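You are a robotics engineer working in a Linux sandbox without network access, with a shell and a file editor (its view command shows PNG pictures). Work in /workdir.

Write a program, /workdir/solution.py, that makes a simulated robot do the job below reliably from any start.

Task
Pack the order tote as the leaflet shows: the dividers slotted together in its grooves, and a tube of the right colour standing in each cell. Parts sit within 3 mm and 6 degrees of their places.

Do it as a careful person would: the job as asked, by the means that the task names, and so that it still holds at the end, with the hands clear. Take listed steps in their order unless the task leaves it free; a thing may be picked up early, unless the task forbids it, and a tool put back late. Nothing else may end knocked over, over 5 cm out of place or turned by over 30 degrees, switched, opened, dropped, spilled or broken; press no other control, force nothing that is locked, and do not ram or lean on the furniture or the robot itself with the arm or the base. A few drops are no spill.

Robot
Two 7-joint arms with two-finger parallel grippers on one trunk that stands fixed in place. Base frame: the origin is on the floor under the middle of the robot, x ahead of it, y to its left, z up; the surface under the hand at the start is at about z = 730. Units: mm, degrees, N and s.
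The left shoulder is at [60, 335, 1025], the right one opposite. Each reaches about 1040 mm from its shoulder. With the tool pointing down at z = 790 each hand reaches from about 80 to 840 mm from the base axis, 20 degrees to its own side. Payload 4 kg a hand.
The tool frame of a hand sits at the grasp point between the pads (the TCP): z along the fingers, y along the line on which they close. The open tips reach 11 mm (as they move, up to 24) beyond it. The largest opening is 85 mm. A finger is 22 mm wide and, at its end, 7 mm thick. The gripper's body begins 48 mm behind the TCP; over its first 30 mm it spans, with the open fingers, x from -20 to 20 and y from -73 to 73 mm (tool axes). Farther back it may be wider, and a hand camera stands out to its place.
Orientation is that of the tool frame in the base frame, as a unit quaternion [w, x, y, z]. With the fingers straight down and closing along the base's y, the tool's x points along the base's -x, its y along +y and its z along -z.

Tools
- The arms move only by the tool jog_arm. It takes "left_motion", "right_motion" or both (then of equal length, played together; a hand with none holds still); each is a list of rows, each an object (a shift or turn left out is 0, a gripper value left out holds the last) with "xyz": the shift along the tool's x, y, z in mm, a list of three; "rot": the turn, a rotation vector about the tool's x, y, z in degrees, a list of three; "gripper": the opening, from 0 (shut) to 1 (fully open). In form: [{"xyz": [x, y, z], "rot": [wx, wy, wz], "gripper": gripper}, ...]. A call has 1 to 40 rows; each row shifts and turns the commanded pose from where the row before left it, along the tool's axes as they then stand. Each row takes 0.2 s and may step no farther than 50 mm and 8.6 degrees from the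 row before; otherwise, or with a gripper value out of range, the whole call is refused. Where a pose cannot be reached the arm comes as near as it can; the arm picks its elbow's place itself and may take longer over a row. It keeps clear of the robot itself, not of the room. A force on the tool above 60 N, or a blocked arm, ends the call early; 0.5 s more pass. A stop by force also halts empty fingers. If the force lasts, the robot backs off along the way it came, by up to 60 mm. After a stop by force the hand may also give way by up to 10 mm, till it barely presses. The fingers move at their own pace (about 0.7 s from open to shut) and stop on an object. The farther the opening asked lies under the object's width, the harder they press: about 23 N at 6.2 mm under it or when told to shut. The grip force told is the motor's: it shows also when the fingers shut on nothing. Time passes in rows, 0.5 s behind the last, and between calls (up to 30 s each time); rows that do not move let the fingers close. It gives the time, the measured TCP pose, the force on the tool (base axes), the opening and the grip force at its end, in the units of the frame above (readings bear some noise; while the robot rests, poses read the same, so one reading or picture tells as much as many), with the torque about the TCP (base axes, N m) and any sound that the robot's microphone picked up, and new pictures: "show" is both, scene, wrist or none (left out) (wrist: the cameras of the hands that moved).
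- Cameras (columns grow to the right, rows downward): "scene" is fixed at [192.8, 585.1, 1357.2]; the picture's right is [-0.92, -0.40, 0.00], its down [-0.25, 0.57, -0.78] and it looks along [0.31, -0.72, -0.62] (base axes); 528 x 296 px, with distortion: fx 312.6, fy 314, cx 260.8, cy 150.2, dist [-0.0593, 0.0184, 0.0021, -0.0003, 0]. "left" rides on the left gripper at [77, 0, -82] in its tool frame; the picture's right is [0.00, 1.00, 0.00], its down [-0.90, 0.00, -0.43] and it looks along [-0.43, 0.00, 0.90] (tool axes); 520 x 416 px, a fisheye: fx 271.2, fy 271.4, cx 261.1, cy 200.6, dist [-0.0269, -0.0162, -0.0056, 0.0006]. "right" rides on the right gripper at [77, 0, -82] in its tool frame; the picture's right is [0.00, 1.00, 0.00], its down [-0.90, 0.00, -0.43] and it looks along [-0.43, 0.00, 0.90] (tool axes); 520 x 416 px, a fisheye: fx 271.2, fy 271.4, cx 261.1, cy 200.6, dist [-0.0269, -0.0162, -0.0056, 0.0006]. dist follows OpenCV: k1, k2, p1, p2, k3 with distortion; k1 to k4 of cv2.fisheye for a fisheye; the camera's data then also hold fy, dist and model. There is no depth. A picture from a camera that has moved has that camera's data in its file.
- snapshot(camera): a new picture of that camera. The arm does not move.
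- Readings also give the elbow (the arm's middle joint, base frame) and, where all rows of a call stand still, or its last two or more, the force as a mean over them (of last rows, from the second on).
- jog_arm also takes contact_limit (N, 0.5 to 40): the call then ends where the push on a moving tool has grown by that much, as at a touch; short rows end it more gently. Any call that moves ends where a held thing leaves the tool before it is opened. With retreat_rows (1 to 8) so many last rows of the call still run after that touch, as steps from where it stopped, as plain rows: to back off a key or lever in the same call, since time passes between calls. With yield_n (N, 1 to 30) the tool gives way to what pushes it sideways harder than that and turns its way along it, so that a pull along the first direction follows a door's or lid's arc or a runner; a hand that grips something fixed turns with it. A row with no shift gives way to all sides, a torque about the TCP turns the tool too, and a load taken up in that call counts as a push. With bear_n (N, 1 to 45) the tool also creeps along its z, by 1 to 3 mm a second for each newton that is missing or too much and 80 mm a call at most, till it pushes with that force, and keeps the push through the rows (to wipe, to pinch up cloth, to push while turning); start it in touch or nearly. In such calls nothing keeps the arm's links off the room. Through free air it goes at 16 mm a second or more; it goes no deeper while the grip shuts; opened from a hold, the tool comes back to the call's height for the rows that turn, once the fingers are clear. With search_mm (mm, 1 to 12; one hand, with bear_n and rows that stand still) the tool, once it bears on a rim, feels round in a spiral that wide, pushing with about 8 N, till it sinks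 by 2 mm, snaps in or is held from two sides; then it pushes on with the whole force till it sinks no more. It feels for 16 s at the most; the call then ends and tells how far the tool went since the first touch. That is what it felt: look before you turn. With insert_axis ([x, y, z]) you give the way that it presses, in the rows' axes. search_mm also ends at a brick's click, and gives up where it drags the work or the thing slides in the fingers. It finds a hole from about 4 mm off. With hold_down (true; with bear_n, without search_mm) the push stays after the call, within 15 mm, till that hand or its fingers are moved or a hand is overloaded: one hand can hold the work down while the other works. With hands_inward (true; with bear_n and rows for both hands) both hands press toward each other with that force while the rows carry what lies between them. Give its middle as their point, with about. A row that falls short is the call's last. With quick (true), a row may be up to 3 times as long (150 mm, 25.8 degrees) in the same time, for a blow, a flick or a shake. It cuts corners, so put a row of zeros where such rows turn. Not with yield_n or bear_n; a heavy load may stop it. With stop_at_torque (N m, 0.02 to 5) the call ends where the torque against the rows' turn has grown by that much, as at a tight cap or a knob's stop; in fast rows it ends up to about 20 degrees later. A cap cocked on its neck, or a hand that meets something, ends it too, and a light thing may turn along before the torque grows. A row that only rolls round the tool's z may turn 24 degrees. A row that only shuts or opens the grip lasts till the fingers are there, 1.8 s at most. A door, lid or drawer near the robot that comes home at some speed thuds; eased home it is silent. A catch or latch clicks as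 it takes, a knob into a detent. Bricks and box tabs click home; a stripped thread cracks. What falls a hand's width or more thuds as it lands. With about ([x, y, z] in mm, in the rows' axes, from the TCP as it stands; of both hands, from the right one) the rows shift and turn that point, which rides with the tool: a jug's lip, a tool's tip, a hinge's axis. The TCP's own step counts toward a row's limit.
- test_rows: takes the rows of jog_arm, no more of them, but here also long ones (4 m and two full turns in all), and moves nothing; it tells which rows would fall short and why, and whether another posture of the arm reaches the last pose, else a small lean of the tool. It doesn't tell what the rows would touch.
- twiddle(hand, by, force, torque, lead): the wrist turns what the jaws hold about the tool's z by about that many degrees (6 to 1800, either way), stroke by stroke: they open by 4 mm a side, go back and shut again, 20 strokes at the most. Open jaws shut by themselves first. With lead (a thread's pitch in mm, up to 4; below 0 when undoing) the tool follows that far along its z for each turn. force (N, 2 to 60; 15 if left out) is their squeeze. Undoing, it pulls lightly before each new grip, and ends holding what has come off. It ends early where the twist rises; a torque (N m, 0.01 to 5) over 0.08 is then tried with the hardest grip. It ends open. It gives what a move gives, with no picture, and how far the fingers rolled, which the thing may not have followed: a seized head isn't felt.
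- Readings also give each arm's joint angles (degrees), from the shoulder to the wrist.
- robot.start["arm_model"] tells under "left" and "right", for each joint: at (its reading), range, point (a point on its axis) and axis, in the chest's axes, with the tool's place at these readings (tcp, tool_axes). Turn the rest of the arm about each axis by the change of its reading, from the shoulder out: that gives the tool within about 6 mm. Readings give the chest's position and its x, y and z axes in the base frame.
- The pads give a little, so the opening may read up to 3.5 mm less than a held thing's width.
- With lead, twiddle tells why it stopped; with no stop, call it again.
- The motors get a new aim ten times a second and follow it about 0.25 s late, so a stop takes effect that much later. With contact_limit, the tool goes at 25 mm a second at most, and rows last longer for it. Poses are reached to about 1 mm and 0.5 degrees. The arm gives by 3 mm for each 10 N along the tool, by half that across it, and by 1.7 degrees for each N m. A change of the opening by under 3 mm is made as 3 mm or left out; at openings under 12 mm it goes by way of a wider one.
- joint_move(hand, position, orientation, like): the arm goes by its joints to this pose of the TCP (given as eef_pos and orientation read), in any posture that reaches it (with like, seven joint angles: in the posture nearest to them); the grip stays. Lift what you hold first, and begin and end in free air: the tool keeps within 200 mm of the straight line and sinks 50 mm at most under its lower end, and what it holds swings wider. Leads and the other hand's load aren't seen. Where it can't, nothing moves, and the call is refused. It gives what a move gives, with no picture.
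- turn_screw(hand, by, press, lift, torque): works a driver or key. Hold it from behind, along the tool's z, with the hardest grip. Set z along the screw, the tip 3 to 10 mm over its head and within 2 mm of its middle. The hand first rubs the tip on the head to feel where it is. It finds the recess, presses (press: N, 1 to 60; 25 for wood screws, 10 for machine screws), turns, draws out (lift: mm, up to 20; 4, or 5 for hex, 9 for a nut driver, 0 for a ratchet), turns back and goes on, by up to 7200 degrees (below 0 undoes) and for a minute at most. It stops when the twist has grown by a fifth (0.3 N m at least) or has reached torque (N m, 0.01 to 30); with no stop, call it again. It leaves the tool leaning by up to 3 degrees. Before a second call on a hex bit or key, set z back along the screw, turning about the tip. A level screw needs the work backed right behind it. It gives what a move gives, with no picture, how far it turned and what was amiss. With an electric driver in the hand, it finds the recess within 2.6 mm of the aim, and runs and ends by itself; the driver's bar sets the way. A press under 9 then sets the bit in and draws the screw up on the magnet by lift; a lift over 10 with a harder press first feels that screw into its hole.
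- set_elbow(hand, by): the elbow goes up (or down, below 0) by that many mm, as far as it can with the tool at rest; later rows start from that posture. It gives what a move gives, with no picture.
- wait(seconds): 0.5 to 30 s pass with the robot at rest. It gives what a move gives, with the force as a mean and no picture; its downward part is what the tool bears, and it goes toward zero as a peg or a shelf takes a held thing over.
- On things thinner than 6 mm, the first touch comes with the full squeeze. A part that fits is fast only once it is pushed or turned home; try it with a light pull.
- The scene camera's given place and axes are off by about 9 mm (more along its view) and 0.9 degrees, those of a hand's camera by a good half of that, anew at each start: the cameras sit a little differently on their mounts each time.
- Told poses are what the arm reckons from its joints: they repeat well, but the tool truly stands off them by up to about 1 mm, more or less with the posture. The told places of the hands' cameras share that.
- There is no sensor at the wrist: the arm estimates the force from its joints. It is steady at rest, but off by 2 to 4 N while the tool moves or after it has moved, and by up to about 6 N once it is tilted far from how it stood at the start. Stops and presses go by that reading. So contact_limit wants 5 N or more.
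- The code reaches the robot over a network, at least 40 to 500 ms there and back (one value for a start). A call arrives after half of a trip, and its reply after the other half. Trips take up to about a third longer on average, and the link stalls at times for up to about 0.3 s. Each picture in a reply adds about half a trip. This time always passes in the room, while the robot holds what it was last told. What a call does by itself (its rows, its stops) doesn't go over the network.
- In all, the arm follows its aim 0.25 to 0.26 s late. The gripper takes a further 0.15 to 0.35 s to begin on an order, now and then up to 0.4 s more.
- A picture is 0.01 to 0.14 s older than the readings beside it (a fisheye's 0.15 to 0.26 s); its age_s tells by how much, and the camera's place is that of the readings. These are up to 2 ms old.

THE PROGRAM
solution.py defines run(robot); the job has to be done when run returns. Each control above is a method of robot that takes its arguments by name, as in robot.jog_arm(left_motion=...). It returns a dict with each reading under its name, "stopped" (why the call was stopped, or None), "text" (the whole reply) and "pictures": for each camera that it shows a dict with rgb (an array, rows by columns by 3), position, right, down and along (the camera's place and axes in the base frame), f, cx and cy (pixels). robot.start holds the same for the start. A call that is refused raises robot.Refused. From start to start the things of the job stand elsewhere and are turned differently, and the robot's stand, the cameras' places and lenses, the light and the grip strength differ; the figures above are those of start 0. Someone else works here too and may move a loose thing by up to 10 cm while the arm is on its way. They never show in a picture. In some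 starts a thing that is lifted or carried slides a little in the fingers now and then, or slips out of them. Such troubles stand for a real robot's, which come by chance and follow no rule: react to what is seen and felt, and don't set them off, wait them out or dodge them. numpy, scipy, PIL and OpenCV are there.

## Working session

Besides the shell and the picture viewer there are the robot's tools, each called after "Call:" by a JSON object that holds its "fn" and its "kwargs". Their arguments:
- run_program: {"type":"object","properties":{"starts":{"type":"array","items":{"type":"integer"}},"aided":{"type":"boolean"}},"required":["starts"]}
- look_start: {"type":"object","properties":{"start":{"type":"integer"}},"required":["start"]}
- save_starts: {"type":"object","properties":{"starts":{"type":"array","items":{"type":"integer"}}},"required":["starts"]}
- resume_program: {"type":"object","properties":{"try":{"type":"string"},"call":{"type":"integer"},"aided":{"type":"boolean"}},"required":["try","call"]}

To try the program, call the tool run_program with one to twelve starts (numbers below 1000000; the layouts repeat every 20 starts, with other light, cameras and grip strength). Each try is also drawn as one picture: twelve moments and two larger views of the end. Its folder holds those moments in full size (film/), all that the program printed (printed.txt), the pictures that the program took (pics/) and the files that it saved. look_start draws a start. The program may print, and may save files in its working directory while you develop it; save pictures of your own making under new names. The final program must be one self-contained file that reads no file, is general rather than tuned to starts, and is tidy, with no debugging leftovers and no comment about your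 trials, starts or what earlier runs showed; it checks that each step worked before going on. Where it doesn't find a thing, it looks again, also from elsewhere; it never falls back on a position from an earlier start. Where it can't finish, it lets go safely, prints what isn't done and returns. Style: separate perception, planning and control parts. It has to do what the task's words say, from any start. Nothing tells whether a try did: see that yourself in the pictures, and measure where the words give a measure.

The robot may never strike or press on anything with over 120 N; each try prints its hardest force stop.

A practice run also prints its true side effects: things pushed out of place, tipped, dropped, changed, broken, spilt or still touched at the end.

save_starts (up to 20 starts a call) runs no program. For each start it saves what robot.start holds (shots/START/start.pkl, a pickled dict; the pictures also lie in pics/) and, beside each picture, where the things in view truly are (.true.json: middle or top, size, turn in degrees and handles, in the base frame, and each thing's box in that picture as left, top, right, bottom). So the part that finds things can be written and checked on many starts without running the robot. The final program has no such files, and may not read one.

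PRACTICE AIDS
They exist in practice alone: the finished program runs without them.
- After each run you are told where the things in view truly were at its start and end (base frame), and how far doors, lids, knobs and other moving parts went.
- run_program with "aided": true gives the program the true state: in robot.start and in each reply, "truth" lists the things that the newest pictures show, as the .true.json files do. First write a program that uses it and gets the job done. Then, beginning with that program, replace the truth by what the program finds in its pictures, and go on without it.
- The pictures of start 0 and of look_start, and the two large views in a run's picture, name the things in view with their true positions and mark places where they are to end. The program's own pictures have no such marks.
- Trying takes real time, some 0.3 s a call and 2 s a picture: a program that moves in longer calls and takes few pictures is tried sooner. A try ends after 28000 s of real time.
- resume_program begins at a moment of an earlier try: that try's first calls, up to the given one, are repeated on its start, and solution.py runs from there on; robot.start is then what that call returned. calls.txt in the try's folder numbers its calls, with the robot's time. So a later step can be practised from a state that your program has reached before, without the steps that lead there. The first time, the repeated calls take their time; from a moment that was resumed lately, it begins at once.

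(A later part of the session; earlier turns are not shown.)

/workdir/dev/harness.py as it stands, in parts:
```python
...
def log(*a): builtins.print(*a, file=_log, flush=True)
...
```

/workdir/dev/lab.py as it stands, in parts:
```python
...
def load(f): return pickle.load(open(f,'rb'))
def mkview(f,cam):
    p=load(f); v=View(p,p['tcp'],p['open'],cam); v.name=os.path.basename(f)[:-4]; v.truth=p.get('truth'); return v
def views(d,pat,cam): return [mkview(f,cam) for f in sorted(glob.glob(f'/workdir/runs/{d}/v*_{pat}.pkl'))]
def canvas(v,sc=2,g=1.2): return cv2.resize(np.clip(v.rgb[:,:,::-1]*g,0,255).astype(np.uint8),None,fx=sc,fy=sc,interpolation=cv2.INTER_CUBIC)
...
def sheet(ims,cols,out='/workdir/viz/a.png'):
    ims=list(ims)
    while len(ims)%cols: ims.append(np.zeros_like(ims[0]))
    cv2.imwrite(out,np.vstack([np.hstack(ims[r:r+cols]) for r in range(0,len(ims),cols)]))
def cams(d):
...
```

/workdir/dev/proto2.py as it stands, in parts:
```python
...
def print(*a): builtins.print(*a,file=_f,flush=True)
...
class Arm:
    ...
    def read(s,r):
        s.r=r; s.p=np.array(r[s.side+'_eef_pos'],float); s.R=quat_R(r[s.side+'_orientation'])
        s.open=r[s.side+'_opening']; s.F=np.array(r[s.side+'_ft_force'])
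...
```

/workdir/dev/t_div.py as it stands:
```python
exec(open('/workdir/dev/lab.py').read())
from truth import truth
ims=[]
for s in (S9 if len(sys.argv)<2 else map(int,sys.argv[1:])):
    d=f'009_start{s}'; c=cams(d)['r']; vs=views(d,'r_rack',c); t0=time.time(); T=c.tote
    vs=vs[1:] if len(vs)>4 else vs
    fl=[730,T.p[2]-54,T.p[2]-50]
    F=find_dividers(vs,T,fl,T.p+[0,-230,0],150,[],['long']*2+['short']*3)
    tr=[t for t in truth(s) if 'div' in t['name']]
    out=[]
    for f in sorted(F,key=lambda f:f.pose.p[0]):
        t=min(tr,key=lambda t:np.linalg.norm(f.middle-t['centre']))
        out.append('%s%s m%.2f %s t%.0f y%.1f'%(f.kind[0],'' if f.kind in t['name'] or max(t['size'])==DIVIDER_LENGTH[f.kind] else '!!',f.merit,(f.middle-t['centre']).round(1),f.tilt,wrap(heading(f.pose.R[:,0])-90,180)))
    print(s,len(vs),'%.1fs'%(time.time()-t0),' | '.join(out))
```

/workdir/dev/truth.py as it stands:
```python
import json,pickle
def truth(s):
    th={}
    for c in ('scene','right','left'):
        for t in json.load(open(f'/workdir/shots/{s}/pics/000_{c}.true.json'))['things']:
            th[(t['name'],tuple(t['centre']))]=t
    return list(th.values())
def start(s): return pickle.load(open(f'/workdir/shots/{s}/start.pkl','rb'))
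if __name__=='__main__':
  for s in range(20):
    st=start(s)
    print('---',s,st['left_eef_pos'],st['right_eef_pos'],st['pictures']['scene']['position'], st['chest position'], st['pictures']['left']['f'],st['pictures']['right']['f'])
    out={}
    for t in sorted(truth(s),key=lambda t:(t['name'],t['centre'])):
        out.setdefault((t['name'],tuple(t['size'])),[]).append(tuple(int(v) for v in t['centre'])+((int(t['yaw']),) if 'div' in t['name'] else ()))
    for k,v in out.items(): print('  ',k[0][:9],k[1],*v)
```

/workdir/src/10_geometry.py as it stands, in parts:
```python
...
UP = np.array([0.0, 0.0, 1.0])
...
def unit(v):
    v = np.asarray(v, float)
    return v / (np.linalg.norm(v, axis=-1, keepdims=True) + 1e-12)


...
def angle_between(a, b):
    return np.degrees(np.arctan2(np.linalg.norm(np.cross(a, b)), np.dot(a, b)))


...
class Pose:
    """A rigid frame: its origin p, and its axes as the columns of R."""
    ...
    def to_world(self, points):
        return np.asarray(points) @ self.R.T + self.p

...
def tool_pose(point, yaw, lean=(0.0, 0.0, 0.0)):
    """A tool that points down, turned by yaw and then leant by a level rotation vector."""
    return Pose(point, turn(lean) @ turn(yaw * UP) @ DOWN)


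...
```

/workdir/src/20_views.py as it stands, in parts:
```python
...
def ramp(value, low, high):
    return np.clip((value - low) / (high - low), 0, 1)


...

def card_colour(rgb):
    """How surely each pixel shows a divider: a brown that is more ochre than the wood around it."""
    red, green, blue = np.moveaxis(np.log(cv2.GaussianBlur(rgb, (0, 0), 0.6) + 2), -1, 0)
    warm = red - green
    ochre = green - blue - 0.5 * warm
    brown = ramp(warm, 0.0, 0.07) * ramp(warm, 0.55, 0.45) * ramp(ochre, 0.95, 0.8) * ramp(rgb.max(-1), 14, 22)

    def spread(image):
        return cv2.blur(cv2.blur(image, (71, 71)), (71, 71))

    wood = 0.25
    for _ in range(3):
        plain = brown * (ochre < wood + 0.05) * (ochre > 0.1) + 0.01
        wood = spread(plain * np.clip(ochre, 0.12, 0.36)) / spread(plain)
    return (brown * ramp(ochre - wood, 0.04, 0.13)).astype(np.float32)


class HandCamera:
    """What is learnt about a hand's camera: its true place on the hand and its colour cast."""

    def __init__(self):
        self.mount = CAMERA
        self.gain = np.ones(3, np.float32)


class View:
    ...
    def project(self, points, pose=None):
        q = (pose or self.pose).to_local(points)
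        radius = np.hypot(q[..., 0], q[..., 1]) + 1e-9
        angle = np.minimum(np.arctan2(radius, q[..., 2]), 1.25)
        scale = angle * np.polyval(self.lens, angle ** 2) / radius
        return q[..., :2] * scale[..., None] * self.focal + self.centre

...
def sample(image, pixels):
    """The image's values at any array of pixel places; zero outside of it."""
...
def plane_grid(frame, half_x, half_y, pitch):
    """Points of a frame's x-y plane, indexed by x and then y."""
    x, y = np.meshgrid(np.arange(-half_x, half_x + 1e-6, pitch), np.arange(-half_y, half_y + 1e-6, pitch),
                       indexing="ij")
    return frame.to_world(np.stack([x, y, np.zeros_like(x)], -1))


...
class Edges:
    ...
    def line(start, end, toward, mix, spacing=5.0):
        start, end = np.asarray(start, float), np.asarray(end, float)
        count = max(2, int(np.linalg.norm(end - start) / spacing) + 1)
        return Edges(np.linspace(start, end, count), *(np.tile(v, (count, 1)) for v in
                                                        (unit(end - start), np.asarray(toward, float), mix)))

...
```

```bash
cd /workdir; python3 - <<'E'
p='src/20_views.py'; s=open(p).read()
a=s.index('def card_colour'); b=s.index('class HandCamera')
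s=s[:a]+'''def card_colour(rgb):
    """How surely each pixel shows a divider: a brown that is more ochre than the wood around it."""
    red, green, blue = np.moveaxis(np.log(cv2.GaussianBlur(rgb, (0, 0), 0.7) + 2), -1, 0)
    warm, yellow = red - green, green - blue
    ochre = yellow + 0.5 * warm + 0.07 * green
    brown = (ramp(warm, 0.0, 0.07) * ramp(warm, 0.55, 0.45) * ramp(yellow, 0.12, 0.18) * ramp(yellow, 1.05, 0.9)
             * ramp(rgb.max(-1), 14, 22))

    def spread(image):
        return cv2.blur(cv2.blur(image, (121, 121)), (121, 121))

    usual = wood = min(np.median(np.append(ochre[brown > 0.5], 0.75)), 0.85)
    for _ in range(3):
        plain = brown * (ochre < wood + 0.05)
        wood = (spread(plain * ochre) + 0.02 * usual) / (spread(plain) + 0.02)
    return (brown * ramp(ochre - wood, 0.06, 0.15)).astype(np.float32)


'''+s[b:]
open(p,'w').write(s)
E
python3 dev/t_div.py
cat > /tmp/u.py <<'E'
exec(open('/workdir/dev/lab.py').read())
ims=[]
def add(v):
    ims.extend([canvas(v,1)[:300],cv2.cvtColor((v.card*v.clear*255).astype(np.uint8),cv2.COLOR_GRAY2BGR)[:300]])
for s,k in ((3,0),(5,1),(13,2),(19,3),(16,0)):
    d=f'009_start{s}'; c=cams(d)['r']; vs=views(d,'r_rack',c); add(vs[min(k,len(vs)-1)])
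for d,pat in (('008_start11','d0x'),('008_start11','d0y'),('008_start14','d1y')):
    c=HandCamera(); add(mkview(f'/workdir/runs/{d}/{pat}.pkl',c))
sheet(ims,4)
E
rm -f viz/a.png; python3 /tmp/u.py
```

```text
1 4 1.4s s m0.89 [ 0.1  0.1 -0.5] t0 y0.1 | l m0.83 [ 0.1  0.9 -0.5] t0 y0.2 | s m0.73 [ 0.2 -0.2 -0.5] t0 y0.2 | s m0.71 [ 0.3 -0.  -0.5] t0 y0.3 | l m0.78 [ 0.9 -0.1 -0.5] t0 y0.2
2 4 1.4s s m0.89 [ 1.1 -0.4  0. ] t0 y0.0 | l m0.78 [ 1.3 -0.4  0. ] t0 y0.2 | s m0.68 [ 0.9 -0.   0. ] t0 y0.6 | s m0.70 [1.4 0.1 0. ] t0 y0.2 | l m0.76 [ 1.5 -0.1  0. ] t0 y0.4
3 4 1.3s s m0.90 [ 1.1  0.3 -0.3] t0 y-0.4 | l m0.82 [ 0.7  0.8 -0.3] t0 y-0.2 | s m0.61 [ 1.6 -0.4 -0.3] t0 y1.3 | s m0.68 [ 1.1 -0.2 -0.3] t0 y-0.1 | l m0.72 [ 1.4 -0.4 -0.3] t0 y0.2
5 5 1.6s s m0.88 [ 0.3 -0.1 -3. ] t0 y-0.2 | l m0.80 [ 0.7 -0.3 -4. ] t1 y-0.2 | s m0.62 [ 2.7 -1.  -2.6] t6 y0.3 | s m0.71 [ 1.5 -0.1  0.4] t0 y0.1 | l m0.81 [1.8 0.2 0.4] t0 y0.2
8 4 1.4s s m0.89 [ 0.4 -0.1 -0.5] t0 y-0.1 | l m0.77 [ 0.8 -0.1 -0.5] t0 y0.2 | s m0.64 [ 0.5  0.1 -0.5] t0 y0.4 | s m0.69 [ 0.9  0.4 -0.5] t0 y-0.0 | l m0.78 [ 0.9  0.  -0.5] t0 y0.3
9 4 1.3s s m0.91 [ 1.   0.1 -0. ] t0 y-0.1 | l m0.85 [ 0.   0.1 -3.3] t1 y-0.2 | s m0.72 [ 0.4 -0.  -0. ] t0 y-0.2 | s m0.74 [ 0.7 -0.3 -0. ] t0 y0.2 | l m0.78 [ 1.1 -0.1 -0. ] t0 y0.1
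11 4 1.5s s m0.85 [ 1.1 -1.3  0.1] t0 y-0.0 | l m0.73 [ 1.4 -0.7  0.1] t0 y0.2 | s m0.64 [ 0.8 -1.   0.1] t0 y0.6 | s m0.72 [ 0.6 -0.8  4.1] t0 y0.1 | l m0.75 [ 1.1 -1.   0.1] t0 y0.3
13 4 1.5s s m0.88 [ 0.4 -0.2 -0.2] t0 y-0.2 | l m0.85 [ 0.7 -0.3 -0.2] t0 y-0.0 | s m0.68 [ 0.8 -0.2 -0.2] t0 y0.7 | s m0.72 [ 0.9 -0.  -0.2] t0 y0.4 | l m0.77 [ 1.3  0.  -0.2] t0 y0.3
16 4 1.4s s m0.85 [ 0.7 -0.5 -0.3] t0 y0.1 | l m0.78 [ 1.   0.1 -0.3] t0 y0.2 | s m0.66 [ 0.5 -0.3 -0.3] t0 y0.3 | s m0.71 [ 0.8 -0.2 -0.3] t0 y0.3 | l m0.78 [ 1.  -0.2 -0.3] t0 y0.3
17 4 1.5s s m0.89 [-0.6 -0.2  0.7] t0 y-0.2 | l m0.82 [-0.4  0.8  0.7] t0 y-0.1 | s m0.74 [-0.4 -0.1  0.7] t0 y0.1 | s m0.74 [-0.2 -0.1  0.7] t0 y0.3 | l m0.77 [ 0.2 -0.1  0.7] t0 y-0.1
18 4 1.4s s m0.86 [-0.8 -0.1 -0.1] t0 y0.1 | l m0.83 [-0.5  0.2 -0.1] t0 y0.3 | s m0.72 [-0.7  0.3 -0.1] t0 y0.8 | s m0.73 [-0.3  0.7 -0.1] t0 y0.2 | l m0.73 [ 0.   0.6 -0.1] t0 y0.3
19 4 1.4s s m0.88 [ 0.6 -1.   0. ] t0 y-0.1 | l m0.78 [ 1.  -0.7  0. ] t0 y0.1 | s m0.68 [ 0.8 -0.8  0. ] t0 y0.8 | s m0.70 [ 1.1 -0.7  0. ] t0 y0.9 | l m0.76 [ 1.4 -0.3  0. ] t0 y0.3
```

View /workdir/viz/a.png

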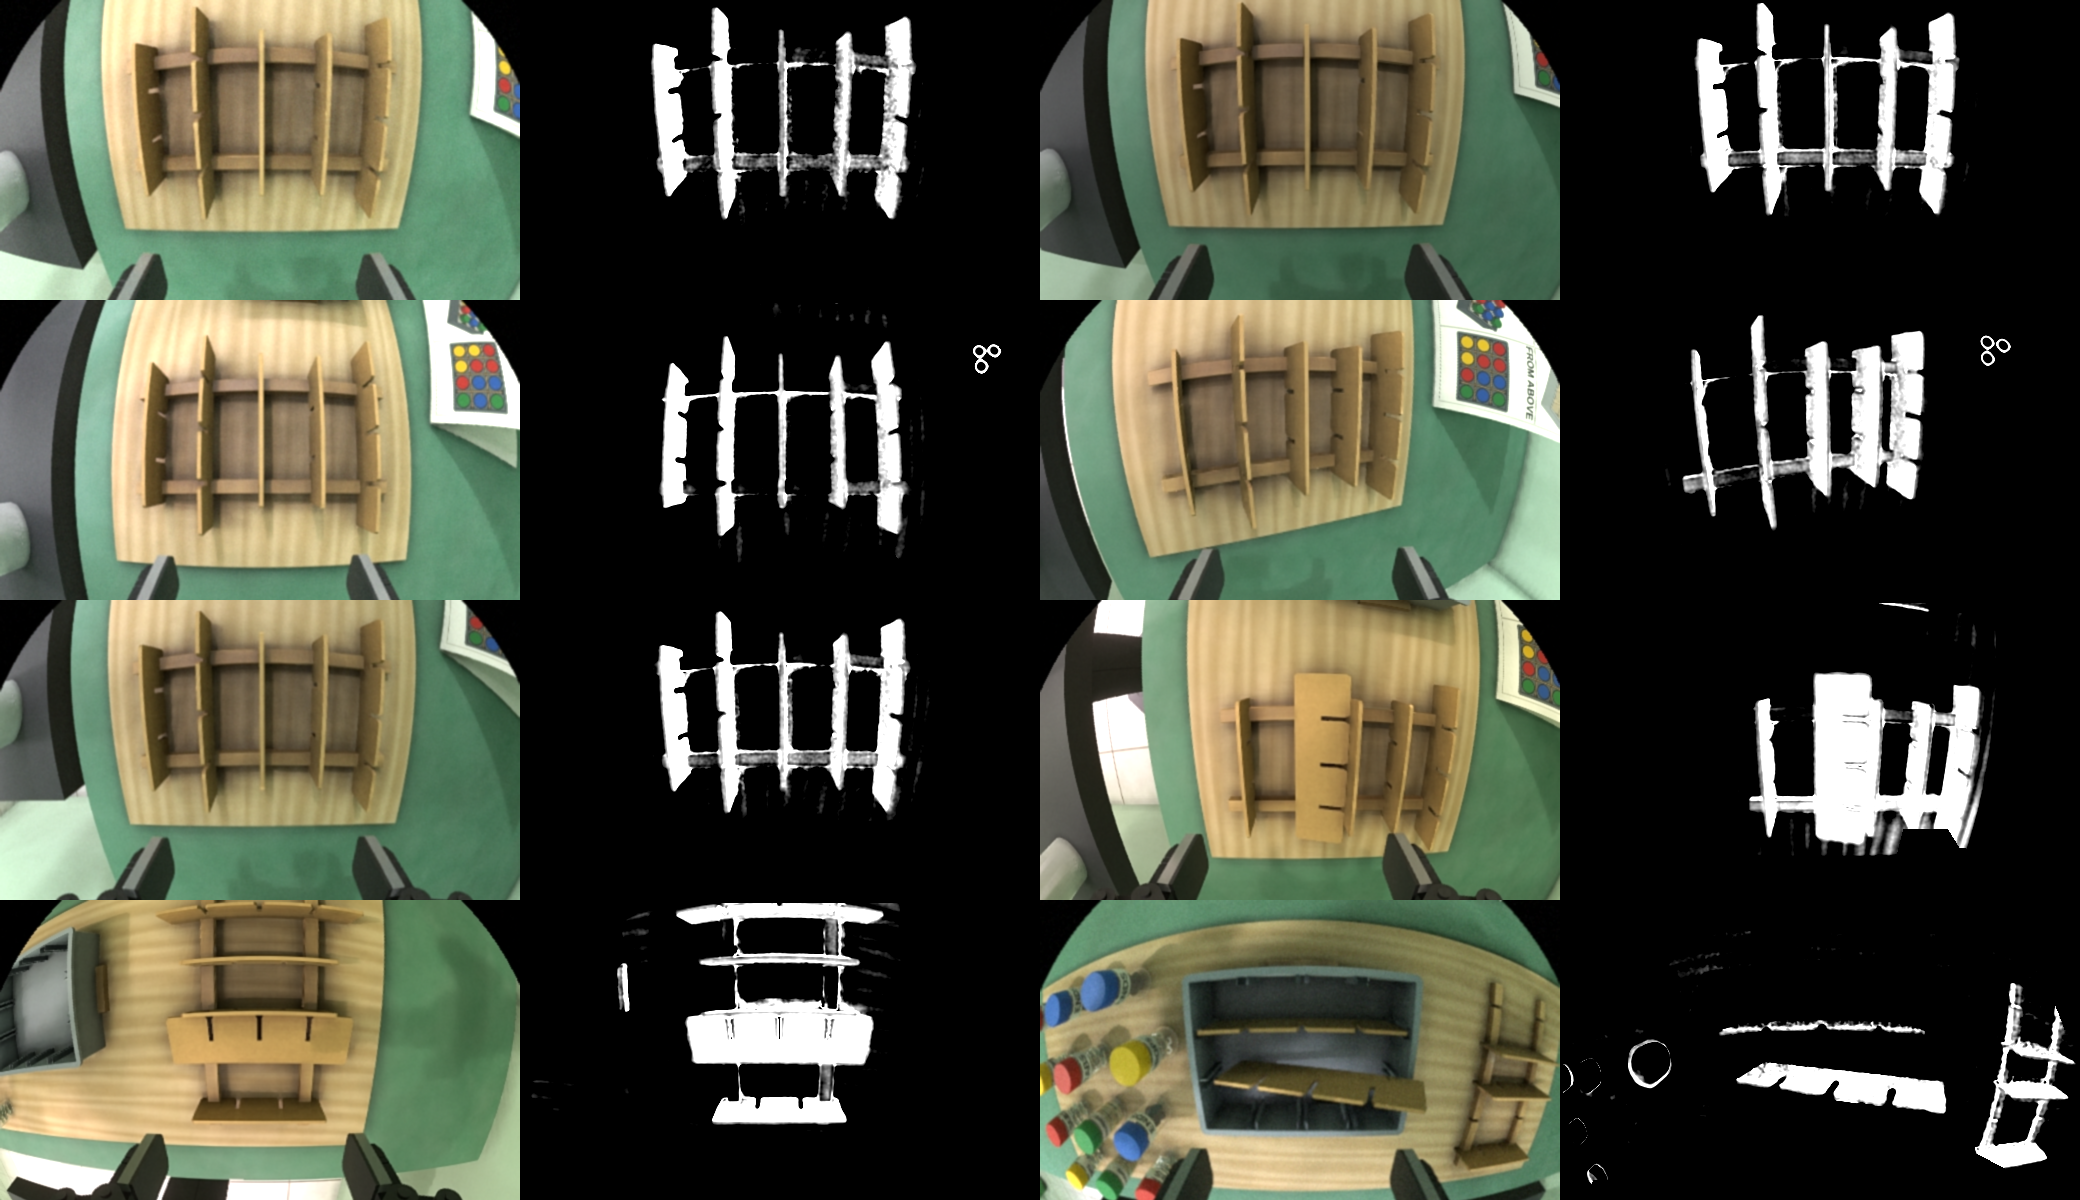

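```bash
cd /workdir
cat > /tmp/u.py <<'E'
exec(open('/workdir/dev/lab.py').read())
from truth import truth
def posture(sign,pose):
    reach=pose.to_world([0,0,-310.])-[60,335*sign,1025]; d=np.linalg.norm(reach); out=reach/d; side=unit(np.cross(UP,out)); up=np.cross(out,side)
    a=np.arccos(np.clip((315**2+d*d-420**2)/(2*315*d),-1,1)); f=np.cos(a)*out-np.sin(a)*up
    return round(d),round(angle_between(f,pose.R[:,2]))
for s in range(20):
    tr=truth(s); dv=[t for t in tr if 'div' in t['name']]; K=np.mean([t['centre'] for t in dv],0); T=K+[35,250,0]
    tb=[t['centre'] for t in tr if 'div' not in t['name']]
    P=[posture(1,tool_pose([c[0],c[1],c[2]+42],0)) for c in tb]
    print(s,T[:2].round(),'cellL',posture(1,tool_pose([T[0]+42,T[1]-63,911],0)),'cellR',posture(-1,tool_pose([T[0]+42,T[1]+63,911],0)),'tubes',min(P),max(P),'rack',posture(-1,tool_pose([K[0]-90,K[1],791],0)))
s=3; d=f'009_start{s}'; c=cams(d)['r']; vs=views(d,'r_rack',c); K=np.mean([t['centre'] for t in truth(s) if 'div' in t['name']],0)
ims=[]
for v in vs[:2]:
    g=plane_grid(Pose([K[0],K[1],751]),130,110,0.3); im=np.clip(sample(v.rgb,v.project(g))[...,::-1]*1.2,0,255).astype(np.uint8).copy()
    for k in range(-100,101,10):
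        cv2.line(im,(int((k+110)/.3),0),(int((k+110)/.3),12+12*(k%50==0)),(0,0,255)); cv2.line(im,(0,int((k+130)/.3)),(12+12*(k%50==0),int((k+130)/.3)),(0,0,255))
    ims.append(im)
sheet(ims,2)
E
rm -f viz/a.png; python3 /tmp/u.py
```

```text
0 [440. -75.] cellL (663, 77) cellR (566, 63) tubes (284, 23) (525, 48) rack (266, 14)
1 [440. -25.] cellL (629, 72) cellR (596, 67) tubes (269, 21) (604, 58) rack (273, 15)
2 [490.  25.] cellL (633, 72) cellR (663, 77) tubes (308, 25) (596, 57) rack (333, 22)
3 [440. -25.] cellL (629, 72) cellR (596, 67) tubes (269, 21) (565, 52) rack (273, 15)
4 [440. -25.] cellL (629, 72) cellR (596, 67) tubes (269, 21) (503, 46) rack (273, 15)
5 [440. -25.] cellL (629, 72) cellR (596, 67) tubes (269, 21) (503, 46) rack (273, 15)
6 [440. -25.] cellL (629, 72) cellR (596, 67) tubes (269, 21) (516, 47) rack (273, 15)
7 [440. -75.] cellL (663, 77) cellR (566, 63) tubes (284, 23) (525, 48) rack (266, 14)
8 [540. -25.] cellL (700, 86) cellR (671, 79) tubes (361, 30) (595, 58) rack (368, 26)
9 [440. -25.] cellL (629, 72) cellR (596, 67) tubes (269, 21) (544, 48) rack (273, 15)
10 [490. -75.] cellL (696, 85) cellR (605, 68) tubes (327, 27) (568, 54) rack (314, 20)
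11 [540.  75.] cellL (644, 74) cellR (731, 99) tubes (358, 30) (570, 54) rack (397, 30)
12 [440. -25.] cellL (629, 72) cellR (596, 67) tubes (269, 21) (503, 46) rack (273, 15)
13 [440.  25.] cellL (596, 67) cellR (629, 72) tubes (262, 20) (564, 52) rack (288, 17)
14 [440.  75.] cellL (566, 63) cellR (663, 77) tubes (264, 21) (473, 42) rack (310, 20)
15 [440. -25.] cellL (629, 72) cellR (596, 67) tubes (269, 21) (503, 46) rack (273, 15)
16 [ 440. -125.] cellL (700, 86) cellR (539, 60) tubes (307, 25) (583, 55) rack (269, 15)
17 [490. -25.] cellL (663, 77) cellR (633, 72) tubes (314, 26) (616, 60) rack (320, 21)
18 [ 490. -125.] cellL (731, 99) cellR (579, 65) tubes (348, 29) (591, 57) rack (317, 21)
19 [440. -25.] cellL (629, 72) cellR (596, 67) tubes (242, 18) (503, 46) rack (273, 15)
```

View /workdir/viz/a.png

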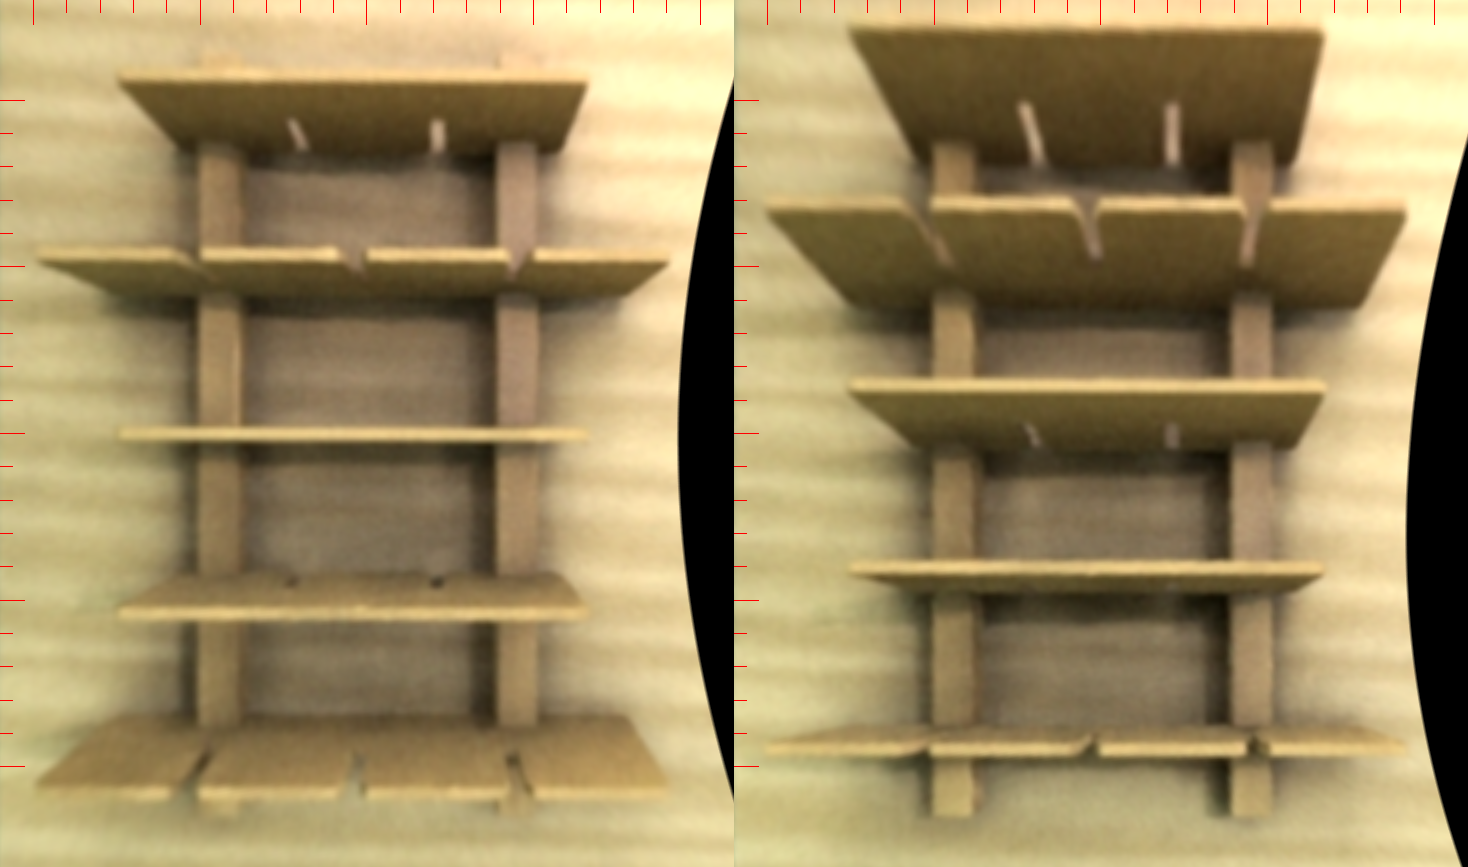

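```bash
cd /workdir; ls -d runs/00[678]_start1[89]* runs/00[678]_start8 runs/00[678]_start16; for d in runs/00[678]_start18 runs/00[678]_start19; do echo == $d; wc -l $d/log.txt; done; grep -n "" runs/00[678]_start18/log.txt | sed -n '60,80p' | cut -c1-220; sed -n 1,60p dev/proto2.py | cut -c1-200
```

```text
runs/008_start16
runs/008_start18
runs/008_start19
runs/008_start8
== runs/008_start18
175 runs/008_start18/log.txt
== runs/008_start19
161 runs/008_start19/log.txt
60:l   [349.  40. 819.] err [0.1 0.5 0. ] [-0.  -0.1 -0.1] F [1.6 1.  0.1] o 51.3 t 106.6
61:l grip 0 33.9 24.9 [1.6 1.  0.4] [349.   40.4 819.3]
62:l   [349.  40. 910.] err [-0.4 -0.2  0.4] [-0.  -0.1 -0.1] F [ 2.   1.2 -1.3] o 33.9 t 110.0
63:l  t00d [532. -62. 905.] err [-0.8 -0.4  0.3] [-0.  -0.1 -0.1] F [0.5 0.5 0. ] o 33.9 t 112.0
64:   STOP stopped in row 19 (left hand): the force on the tool changed by as much as was asked; the commanded pose now lies on the row's line, as far along as the tool got
65:l   [532. -62. 816.] err [ 0.  -1.   7.4] [-0.  -0.1 -0.1] F [ 1.  -0.5  0.8] o 33.9 t 116.6
66:l grip 0.47 39.9 0.1 [ 1.  -0.6  0.5] [532.  -63.  823.4]
67:l   [532. -62. 890.] err [ 0.   0.9 -0.3] [0. 0. 0.] F [-1.   0.9  1.1] o 39.9 t 119.7
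68:l  t01a [490. 110. 890.] err [-0.7  0.5 -0.6] [-0.  -0.1 -0.1] F [0.9 0.1 1.1] o 50.7 t 121.4
69:l   [490. 110. 890.] err [-0.6  0.2 -0.7] [-0.  -0.1 -0.1] F [0.9 0.2 1.1] o 50.7 t 122.4
70:l   [490. 110. 819.] err [-0.1  0.5 -0.8] [-0.  -0.1 -0.1] F [ 0.5  1.3 -0.1] o 50.7 t 123.6
71:l grip 0 33.9 25.4 [0.3 1.2 0.3] [489.9 110.5 818.6]
72:l   [490. 110. 910.] err [-0.5  0.6 -0.2] [-0.  -0.1 -0.1] F [ 1.1  1.5 -1.6] o 33.9 t 127.1
73:l  t01d [ 532. -104.  905.] err [-0.2 -0.6 -0.5] [-0.  -0.1 -0.2] F [ 1.9  1.9 -0.3] o 33.9 t 129.3
74:   STOP stopped in row 19 (left hand): the force on the tool changed by as much as was asked; the commanded pose now lies on the row's line, as far along as the tool got
75:l   [ 532. -104.  816.] err [ 0.6 -0.5  6.6] [-0.  -0.1 -0.1] F [0.6 0.4 1.3] o 33.9 t 133.8
76:l grip 0.47 39.9 0.1 [0.6 0.3 1.2] [ 532.6 -104.5  822.5]
77:l   [ 532. -104.  890.] err [ 0.  -0.4  0.2] [-0.  -0.1  0. ] F [0.7 0.8 0.6] o 39.9 t 136.4
78:l  t02a [419.  38. 890.] err [-0.5  0.7 -0.1] [-0.1 -0.2 -0.1] F [-0.5 -1.   0. ] o 50.7 t 138.3
79:l   [419.  38. 890.] err [-0.4  0.4 -0.3] [-0.1 -0.2 -0.1] F [-0.6 -0.9  0. ] o 50.7 t 139.4
80:l   [419.  38. 819.] err [-0.5  0.5 -0.7] [-0.  -0.1 -0.1] F [1.4 0.9 0.1] o 50.7 t 140.6
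import numpy as np, cv2, pickle
from scipy.spatial.transform import Rotation as Rot
np.set_printoptions(suppress=True,precision=1,linewidth=200)
def quat_R(q): return Rot.from_quat([q[1],q[2],q[3],q[0]]).as_matrix()
def R_quat(R): q=Rot.from_matrix(R).as_quat(); return [q[3],q[0],q[1],q[2]]
DOWN=np.diag([-1.,1.,-1.])
def Rz(d): return Rot.from_euler('z',d,degrees=True).as_matrix()
def Ry(d): return Rot.from_euler('y',d,degrees=True).as_matrix()
def Y(d): return Rz(d)@DOWN
_f=open('log.txt','w')
import builtins
def print(*a): builtins.print(*a,file=_f,flush=True)
STILL={'xyz':[0,0,0]}
class Arm:
    def __init__(s,robot,side):
        s.robot=robot; s.side=side; s.read(robot.start); s.sync()
    def sync(s): s.cp=s.p.copy(); s.cR=s.R.copy()
    def read(s,r):
        s.r=r; s.p=np.array(r[s.side+'_eef_pos'],float); s.R=quat_R(r[s.side+'_orientation'])
        s.open=r[s.side+'_opening']; s.F=np.array(r[s.side+'_ft_force'])
    def rows(s,p0,R0,p,R,step=45,ang=8):
        rv=Rot.from_matrix(R0.T@R).as_rotvec(degrees=True)
        n=max(1,int(np.ceil(max(np.linalg.norm(p-p0)/step,np.linalg.norm(rv)/ang))))
        out=[];Rc=R0
        for i in range(n):
            out.append({'xyz':(Rc.T@(p-p0)/n).tolist(),'rot':(rv/n).tolist()}); Rc=Rc@Rot.from_rotvec(rv/n,degrees=True).as_matrix()
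        return out
    def jog(s,rows,name=None,**k):
        if name: k['show']='wrist'
        r=s.robot.jog_arm(**{s.side+'_motion':rows},**k); s.read(r)
        if name:
            pic=dict(r['pictures'][s.side]); pic.update(tcp=s.p,R=s.R,open=s.open,truth=r.get('truth'))
            pickle.dump(pic,open(name+'.pkl','wb'))
        watch(s,r)
        if r['stopped']: print('   STOP',r['stopped'])
        extra=[k for k in r if 'sound' in k]
        if extra: print('   ',[(k,r[k]) for k in extra])
        return r
    def go(s,p,R=None,step=45,grip=None,name=None,tag='',still=1,**k):
        p=np.array(p,float); R=s.cR if R is None else R
        rows=s.rows(s.cp,s.cR,p,R,step)+[dict(STILL)]*still
        if grip is not None: rows[0]['gripper']=grip
        r=s.jog(rows,name,**k)
        s.cp,s.cR=p,R
        if r['stopped']: s.sync()
        print(s.side[0],tag,name or '',p,'err',s.p-p,Rot.from_matrix(s.R@R.T).as_rotvec(degrees=True),'F',s.F,'o',s.open,'t',r['t'])
        return r
    def grip(s,g,name=None):
        r=s.jog([{'gripper':g}],name); print(s.side[0],'grip',g,s.open,r[s.side+'_gripper_force'],s.F,s.p)

TR=[]; HELD=[None,None]
def things(r):
    tr=r.get('truth') or []
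    return tr['things'] if isinstance(tr,dict) else tr
def watch(A,r):
    for t in things(r):
        c=np.array(t['centre']); same=[u for u in TR if u['name']==t['name']]
        if any(np.abs(c-u['centre']).max()<1.5 for u in same): continue
        if HELD[0] is not None and t['name']==HELD[0]['name'] and np.linalg.norm(c-A.p)<75 and A.open>1.5:
            rel=A.R.T@(c-A.p)
```

```bash
cd /workdir; python3 - <<'E'
import pickle,numpy as np
np.set_printoptions(suppress=True,precision=2,linewidth=200)
s=pickle.load(open('shots/0/start.pkl','rb'))
m=s['arm_model']
for side in ('left','right'):
    print(side,{k:v for k,v in m[side].items() if k!='joints'} if isinstance(m[side],dict) else '')
    for j in (m[side]['joints'] if 'joints' in m[side] else []): print('  ',j)
print([k for k in s])
E
```

```text
left {'at': [1.6, 22.29, -40.35, 80.81, 14.25, 81.99, 138.14], 'range': [[-175.0, 175.0], [-126.0, 126.0], [-175.0, 175.0], [2.0, 145.0], [-175.0, 175.0], [-117.0, 117.0], [-175.0, 175.0]], 'point': [[60.0, 330.0, -128.4], [60.2, 335.4, 0.0], [140.1, 339.5, 194.7], [215.9, 332.5, 390.9], [365.9, 190.2, 363.7], [444.0, 120.2, 349.2], [443.9, 119.6, 181.7]], 'axis': [[0.0, 0.0, -1.0], [0.028, 0.9996, 0.0], [0.3792, -0.0106, 0.9252], [0.6201, 0.7451, -0.2456], [0.7385, -0.6601, -0.1377], [0.6662, 0.7458, -0.0019], [0.0, -0.0025, -1.0]], 'slides': [False, False, False, False, False, False, False], 'tcp': [443.9, 119.2, 39.7], 'tool_axes': [[-1.0, -0.0015, 0.0], [-0.0015, 1.0, -0.0025], [0.0, -0.0025, -1.0]]}
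right {'at': [-8.65, 18.09, -44.27, 87.52, 12.72, 79.57, 143.48], 'range': [[-175.0, 175.0], [-126.0, 126.0], [-175.0, 175.0], [2.0, 145.0], [-175.0, 175.0], [-117.0, 117.0], [-175.0, 175.0]], 'point': [[60.0, -330.0, -128.4], [59.2, -335.3, 0.0], [122.8, -351.4, 200.0], [183.9, -356.1, 401.3], [345.2, -229.0, 365.0], [428.8, -166.9, 345.8], [428.7, -166.7, 178.3]], 'axis': [[0.0, 0.0, 1.0], [0.1504, 0.9886, 0.0], [-0.307, 0.0467, -0.9505], [-0.5483, 0.8077, 0.2168], [-0.7904, -0.5852, 0.1811], [-0.595, 0.8038, 0.0003], [0.0002, -0.0002, 1.0]], 'slides': [False, False, False, False, False, False, False], 'tcp': [428.6, -166.7, 36.3], 'tool_axes': [[-1.0, 0.0002, 0.0002], [0.0002, 1.0, 0.0002], [-0.0002, 0.0002, -1.0]]}
['stopped', 'text', 't', 'left_eef_pos', 'left_orientation', 'left_ft_force', 'left_torque', 'left_opening', 'left_gripper_force', 'left_joint angles', 'left_elbow', 'right_eef_pos', 'right_orientation', 'right_ft_force', 'right_torque', 'right_opening', 'right_gripper_force', 'right_joint angles', 'right_elbow', 'chest position', 'chest axes', 'pictures', 'arm_model']
```

```bash
cd /workdir; sed -n '81,90p' runs/008_start18/log.txt | cut -c1-200; grep -n "err \[ *-\?[2-9]\|err \[[^]]* -\?[2-9]\.[0-9] [^]]*\]" runs/008_start19/log.txt | head; python3 - <<'E'
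import sys; sys.path.insert(0,'dev')
from truth import truth
print(sorted([t['centre'] for t in truth(19) if 'div' not in t['name']])[:3])
E
grep -n "\[268\.\|\[27[0-9]\." runs/008_start19/log.txt | cut -c1-150
```

```text
l grip 0 33.3 25.2 [0.9 0.8 0.1] [418.5  38.5 818.6]
l   [419.  38. 910.] err [-0.2  0.3  0.4] [-0.1 -0.2 -0.1] F [ 2.1 -0.3 -0.3] o 33.3 t 144.1
l  t02d [ 532. -146.  905.] err [-0.3 -0.5  0.6] [-0.1 -0.2 -0.1] F [-0.1  1.2  0.4] o 33.3 t 146.3
   STOP stopped in row 19 (left hand): the force on the tool changed by as much as was asked; the commanded pose now lies on the row's line, as far along as the tool got
l   [ 532. -146.  816.] err [ 0.2 -0.2  6.6] [-0.  -0.1 -0.1] F [1.1 0.4 0.6] o 33.3 t 150.8
l grip 0.47 40.5 0.0 [1.3 0.2 0.1] [ 532.2 -146.2  822.5]
l   [ 532. -146.  890.] err [ 0.2  0.6 -0.2] [-0.  -0.1  0. ] F [1.  1.  1.1] o 40.5 t 153.4
l  t03a [419. 106. 890.] err [ 0.1  0.7 -1. ] [-0.2 -0.2 -0.1] F [ 0.6 -0.5  1.8] o 51.3 t 155.6
l   [419. 106. 890.] err [ 0.3  0.4 -1.2] [-0.  -0.1 -0.1] F [ 0.6 -0.5  1.9] o 51.3 t 156.7
l   [419. 106. 819.] err [ 0.1 -0.1 -1. ] [-0.  -0.1 -0.1] F [1.1 1.5 0. ] o 51.3 t 157.9
5:r  d0d [461. -25. 850.] err [-2.2  1.  -0.9] [0.2 0.1 0.3] F [-0.5 -0.8  0. ] o 2.9 t 16.6
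[[268.0, 269.0, 777.0], [299.0, 140.0, 777.0], [369.0, 138.0, 777.0]]
131:l  t08a [268. 269. 890.] err [-1.1 -0.2 -0.5] [-0.1 -0.1  0.1] F [-0.9 -2.8  1.3] o 51.6 t 232.6
132:l   [268. 269. 890.] err [-0.7 -0.6 -0.5] [-0.1  0.   0.1] F [-1.  -2.8  1.3] o 51.6 t 233.8
133:l   [268. 269. 819.] err [ 0.  -0.3 -0.3] [-0.1  0.1 -0. ] F [-0.3 -1.5  1.7] o 51.6 t 235.7
134:l grip 0 33.6 20.1 [-0.3 -0.8  1.9] [268.  268.8 818.9]
135:l   [268. 269. 910.] err [-0.3  0.1 -0.2] [0.  0.1 0.1] F [ 0.3 -3.9 -1.6] o 33.6 t 239.2
```

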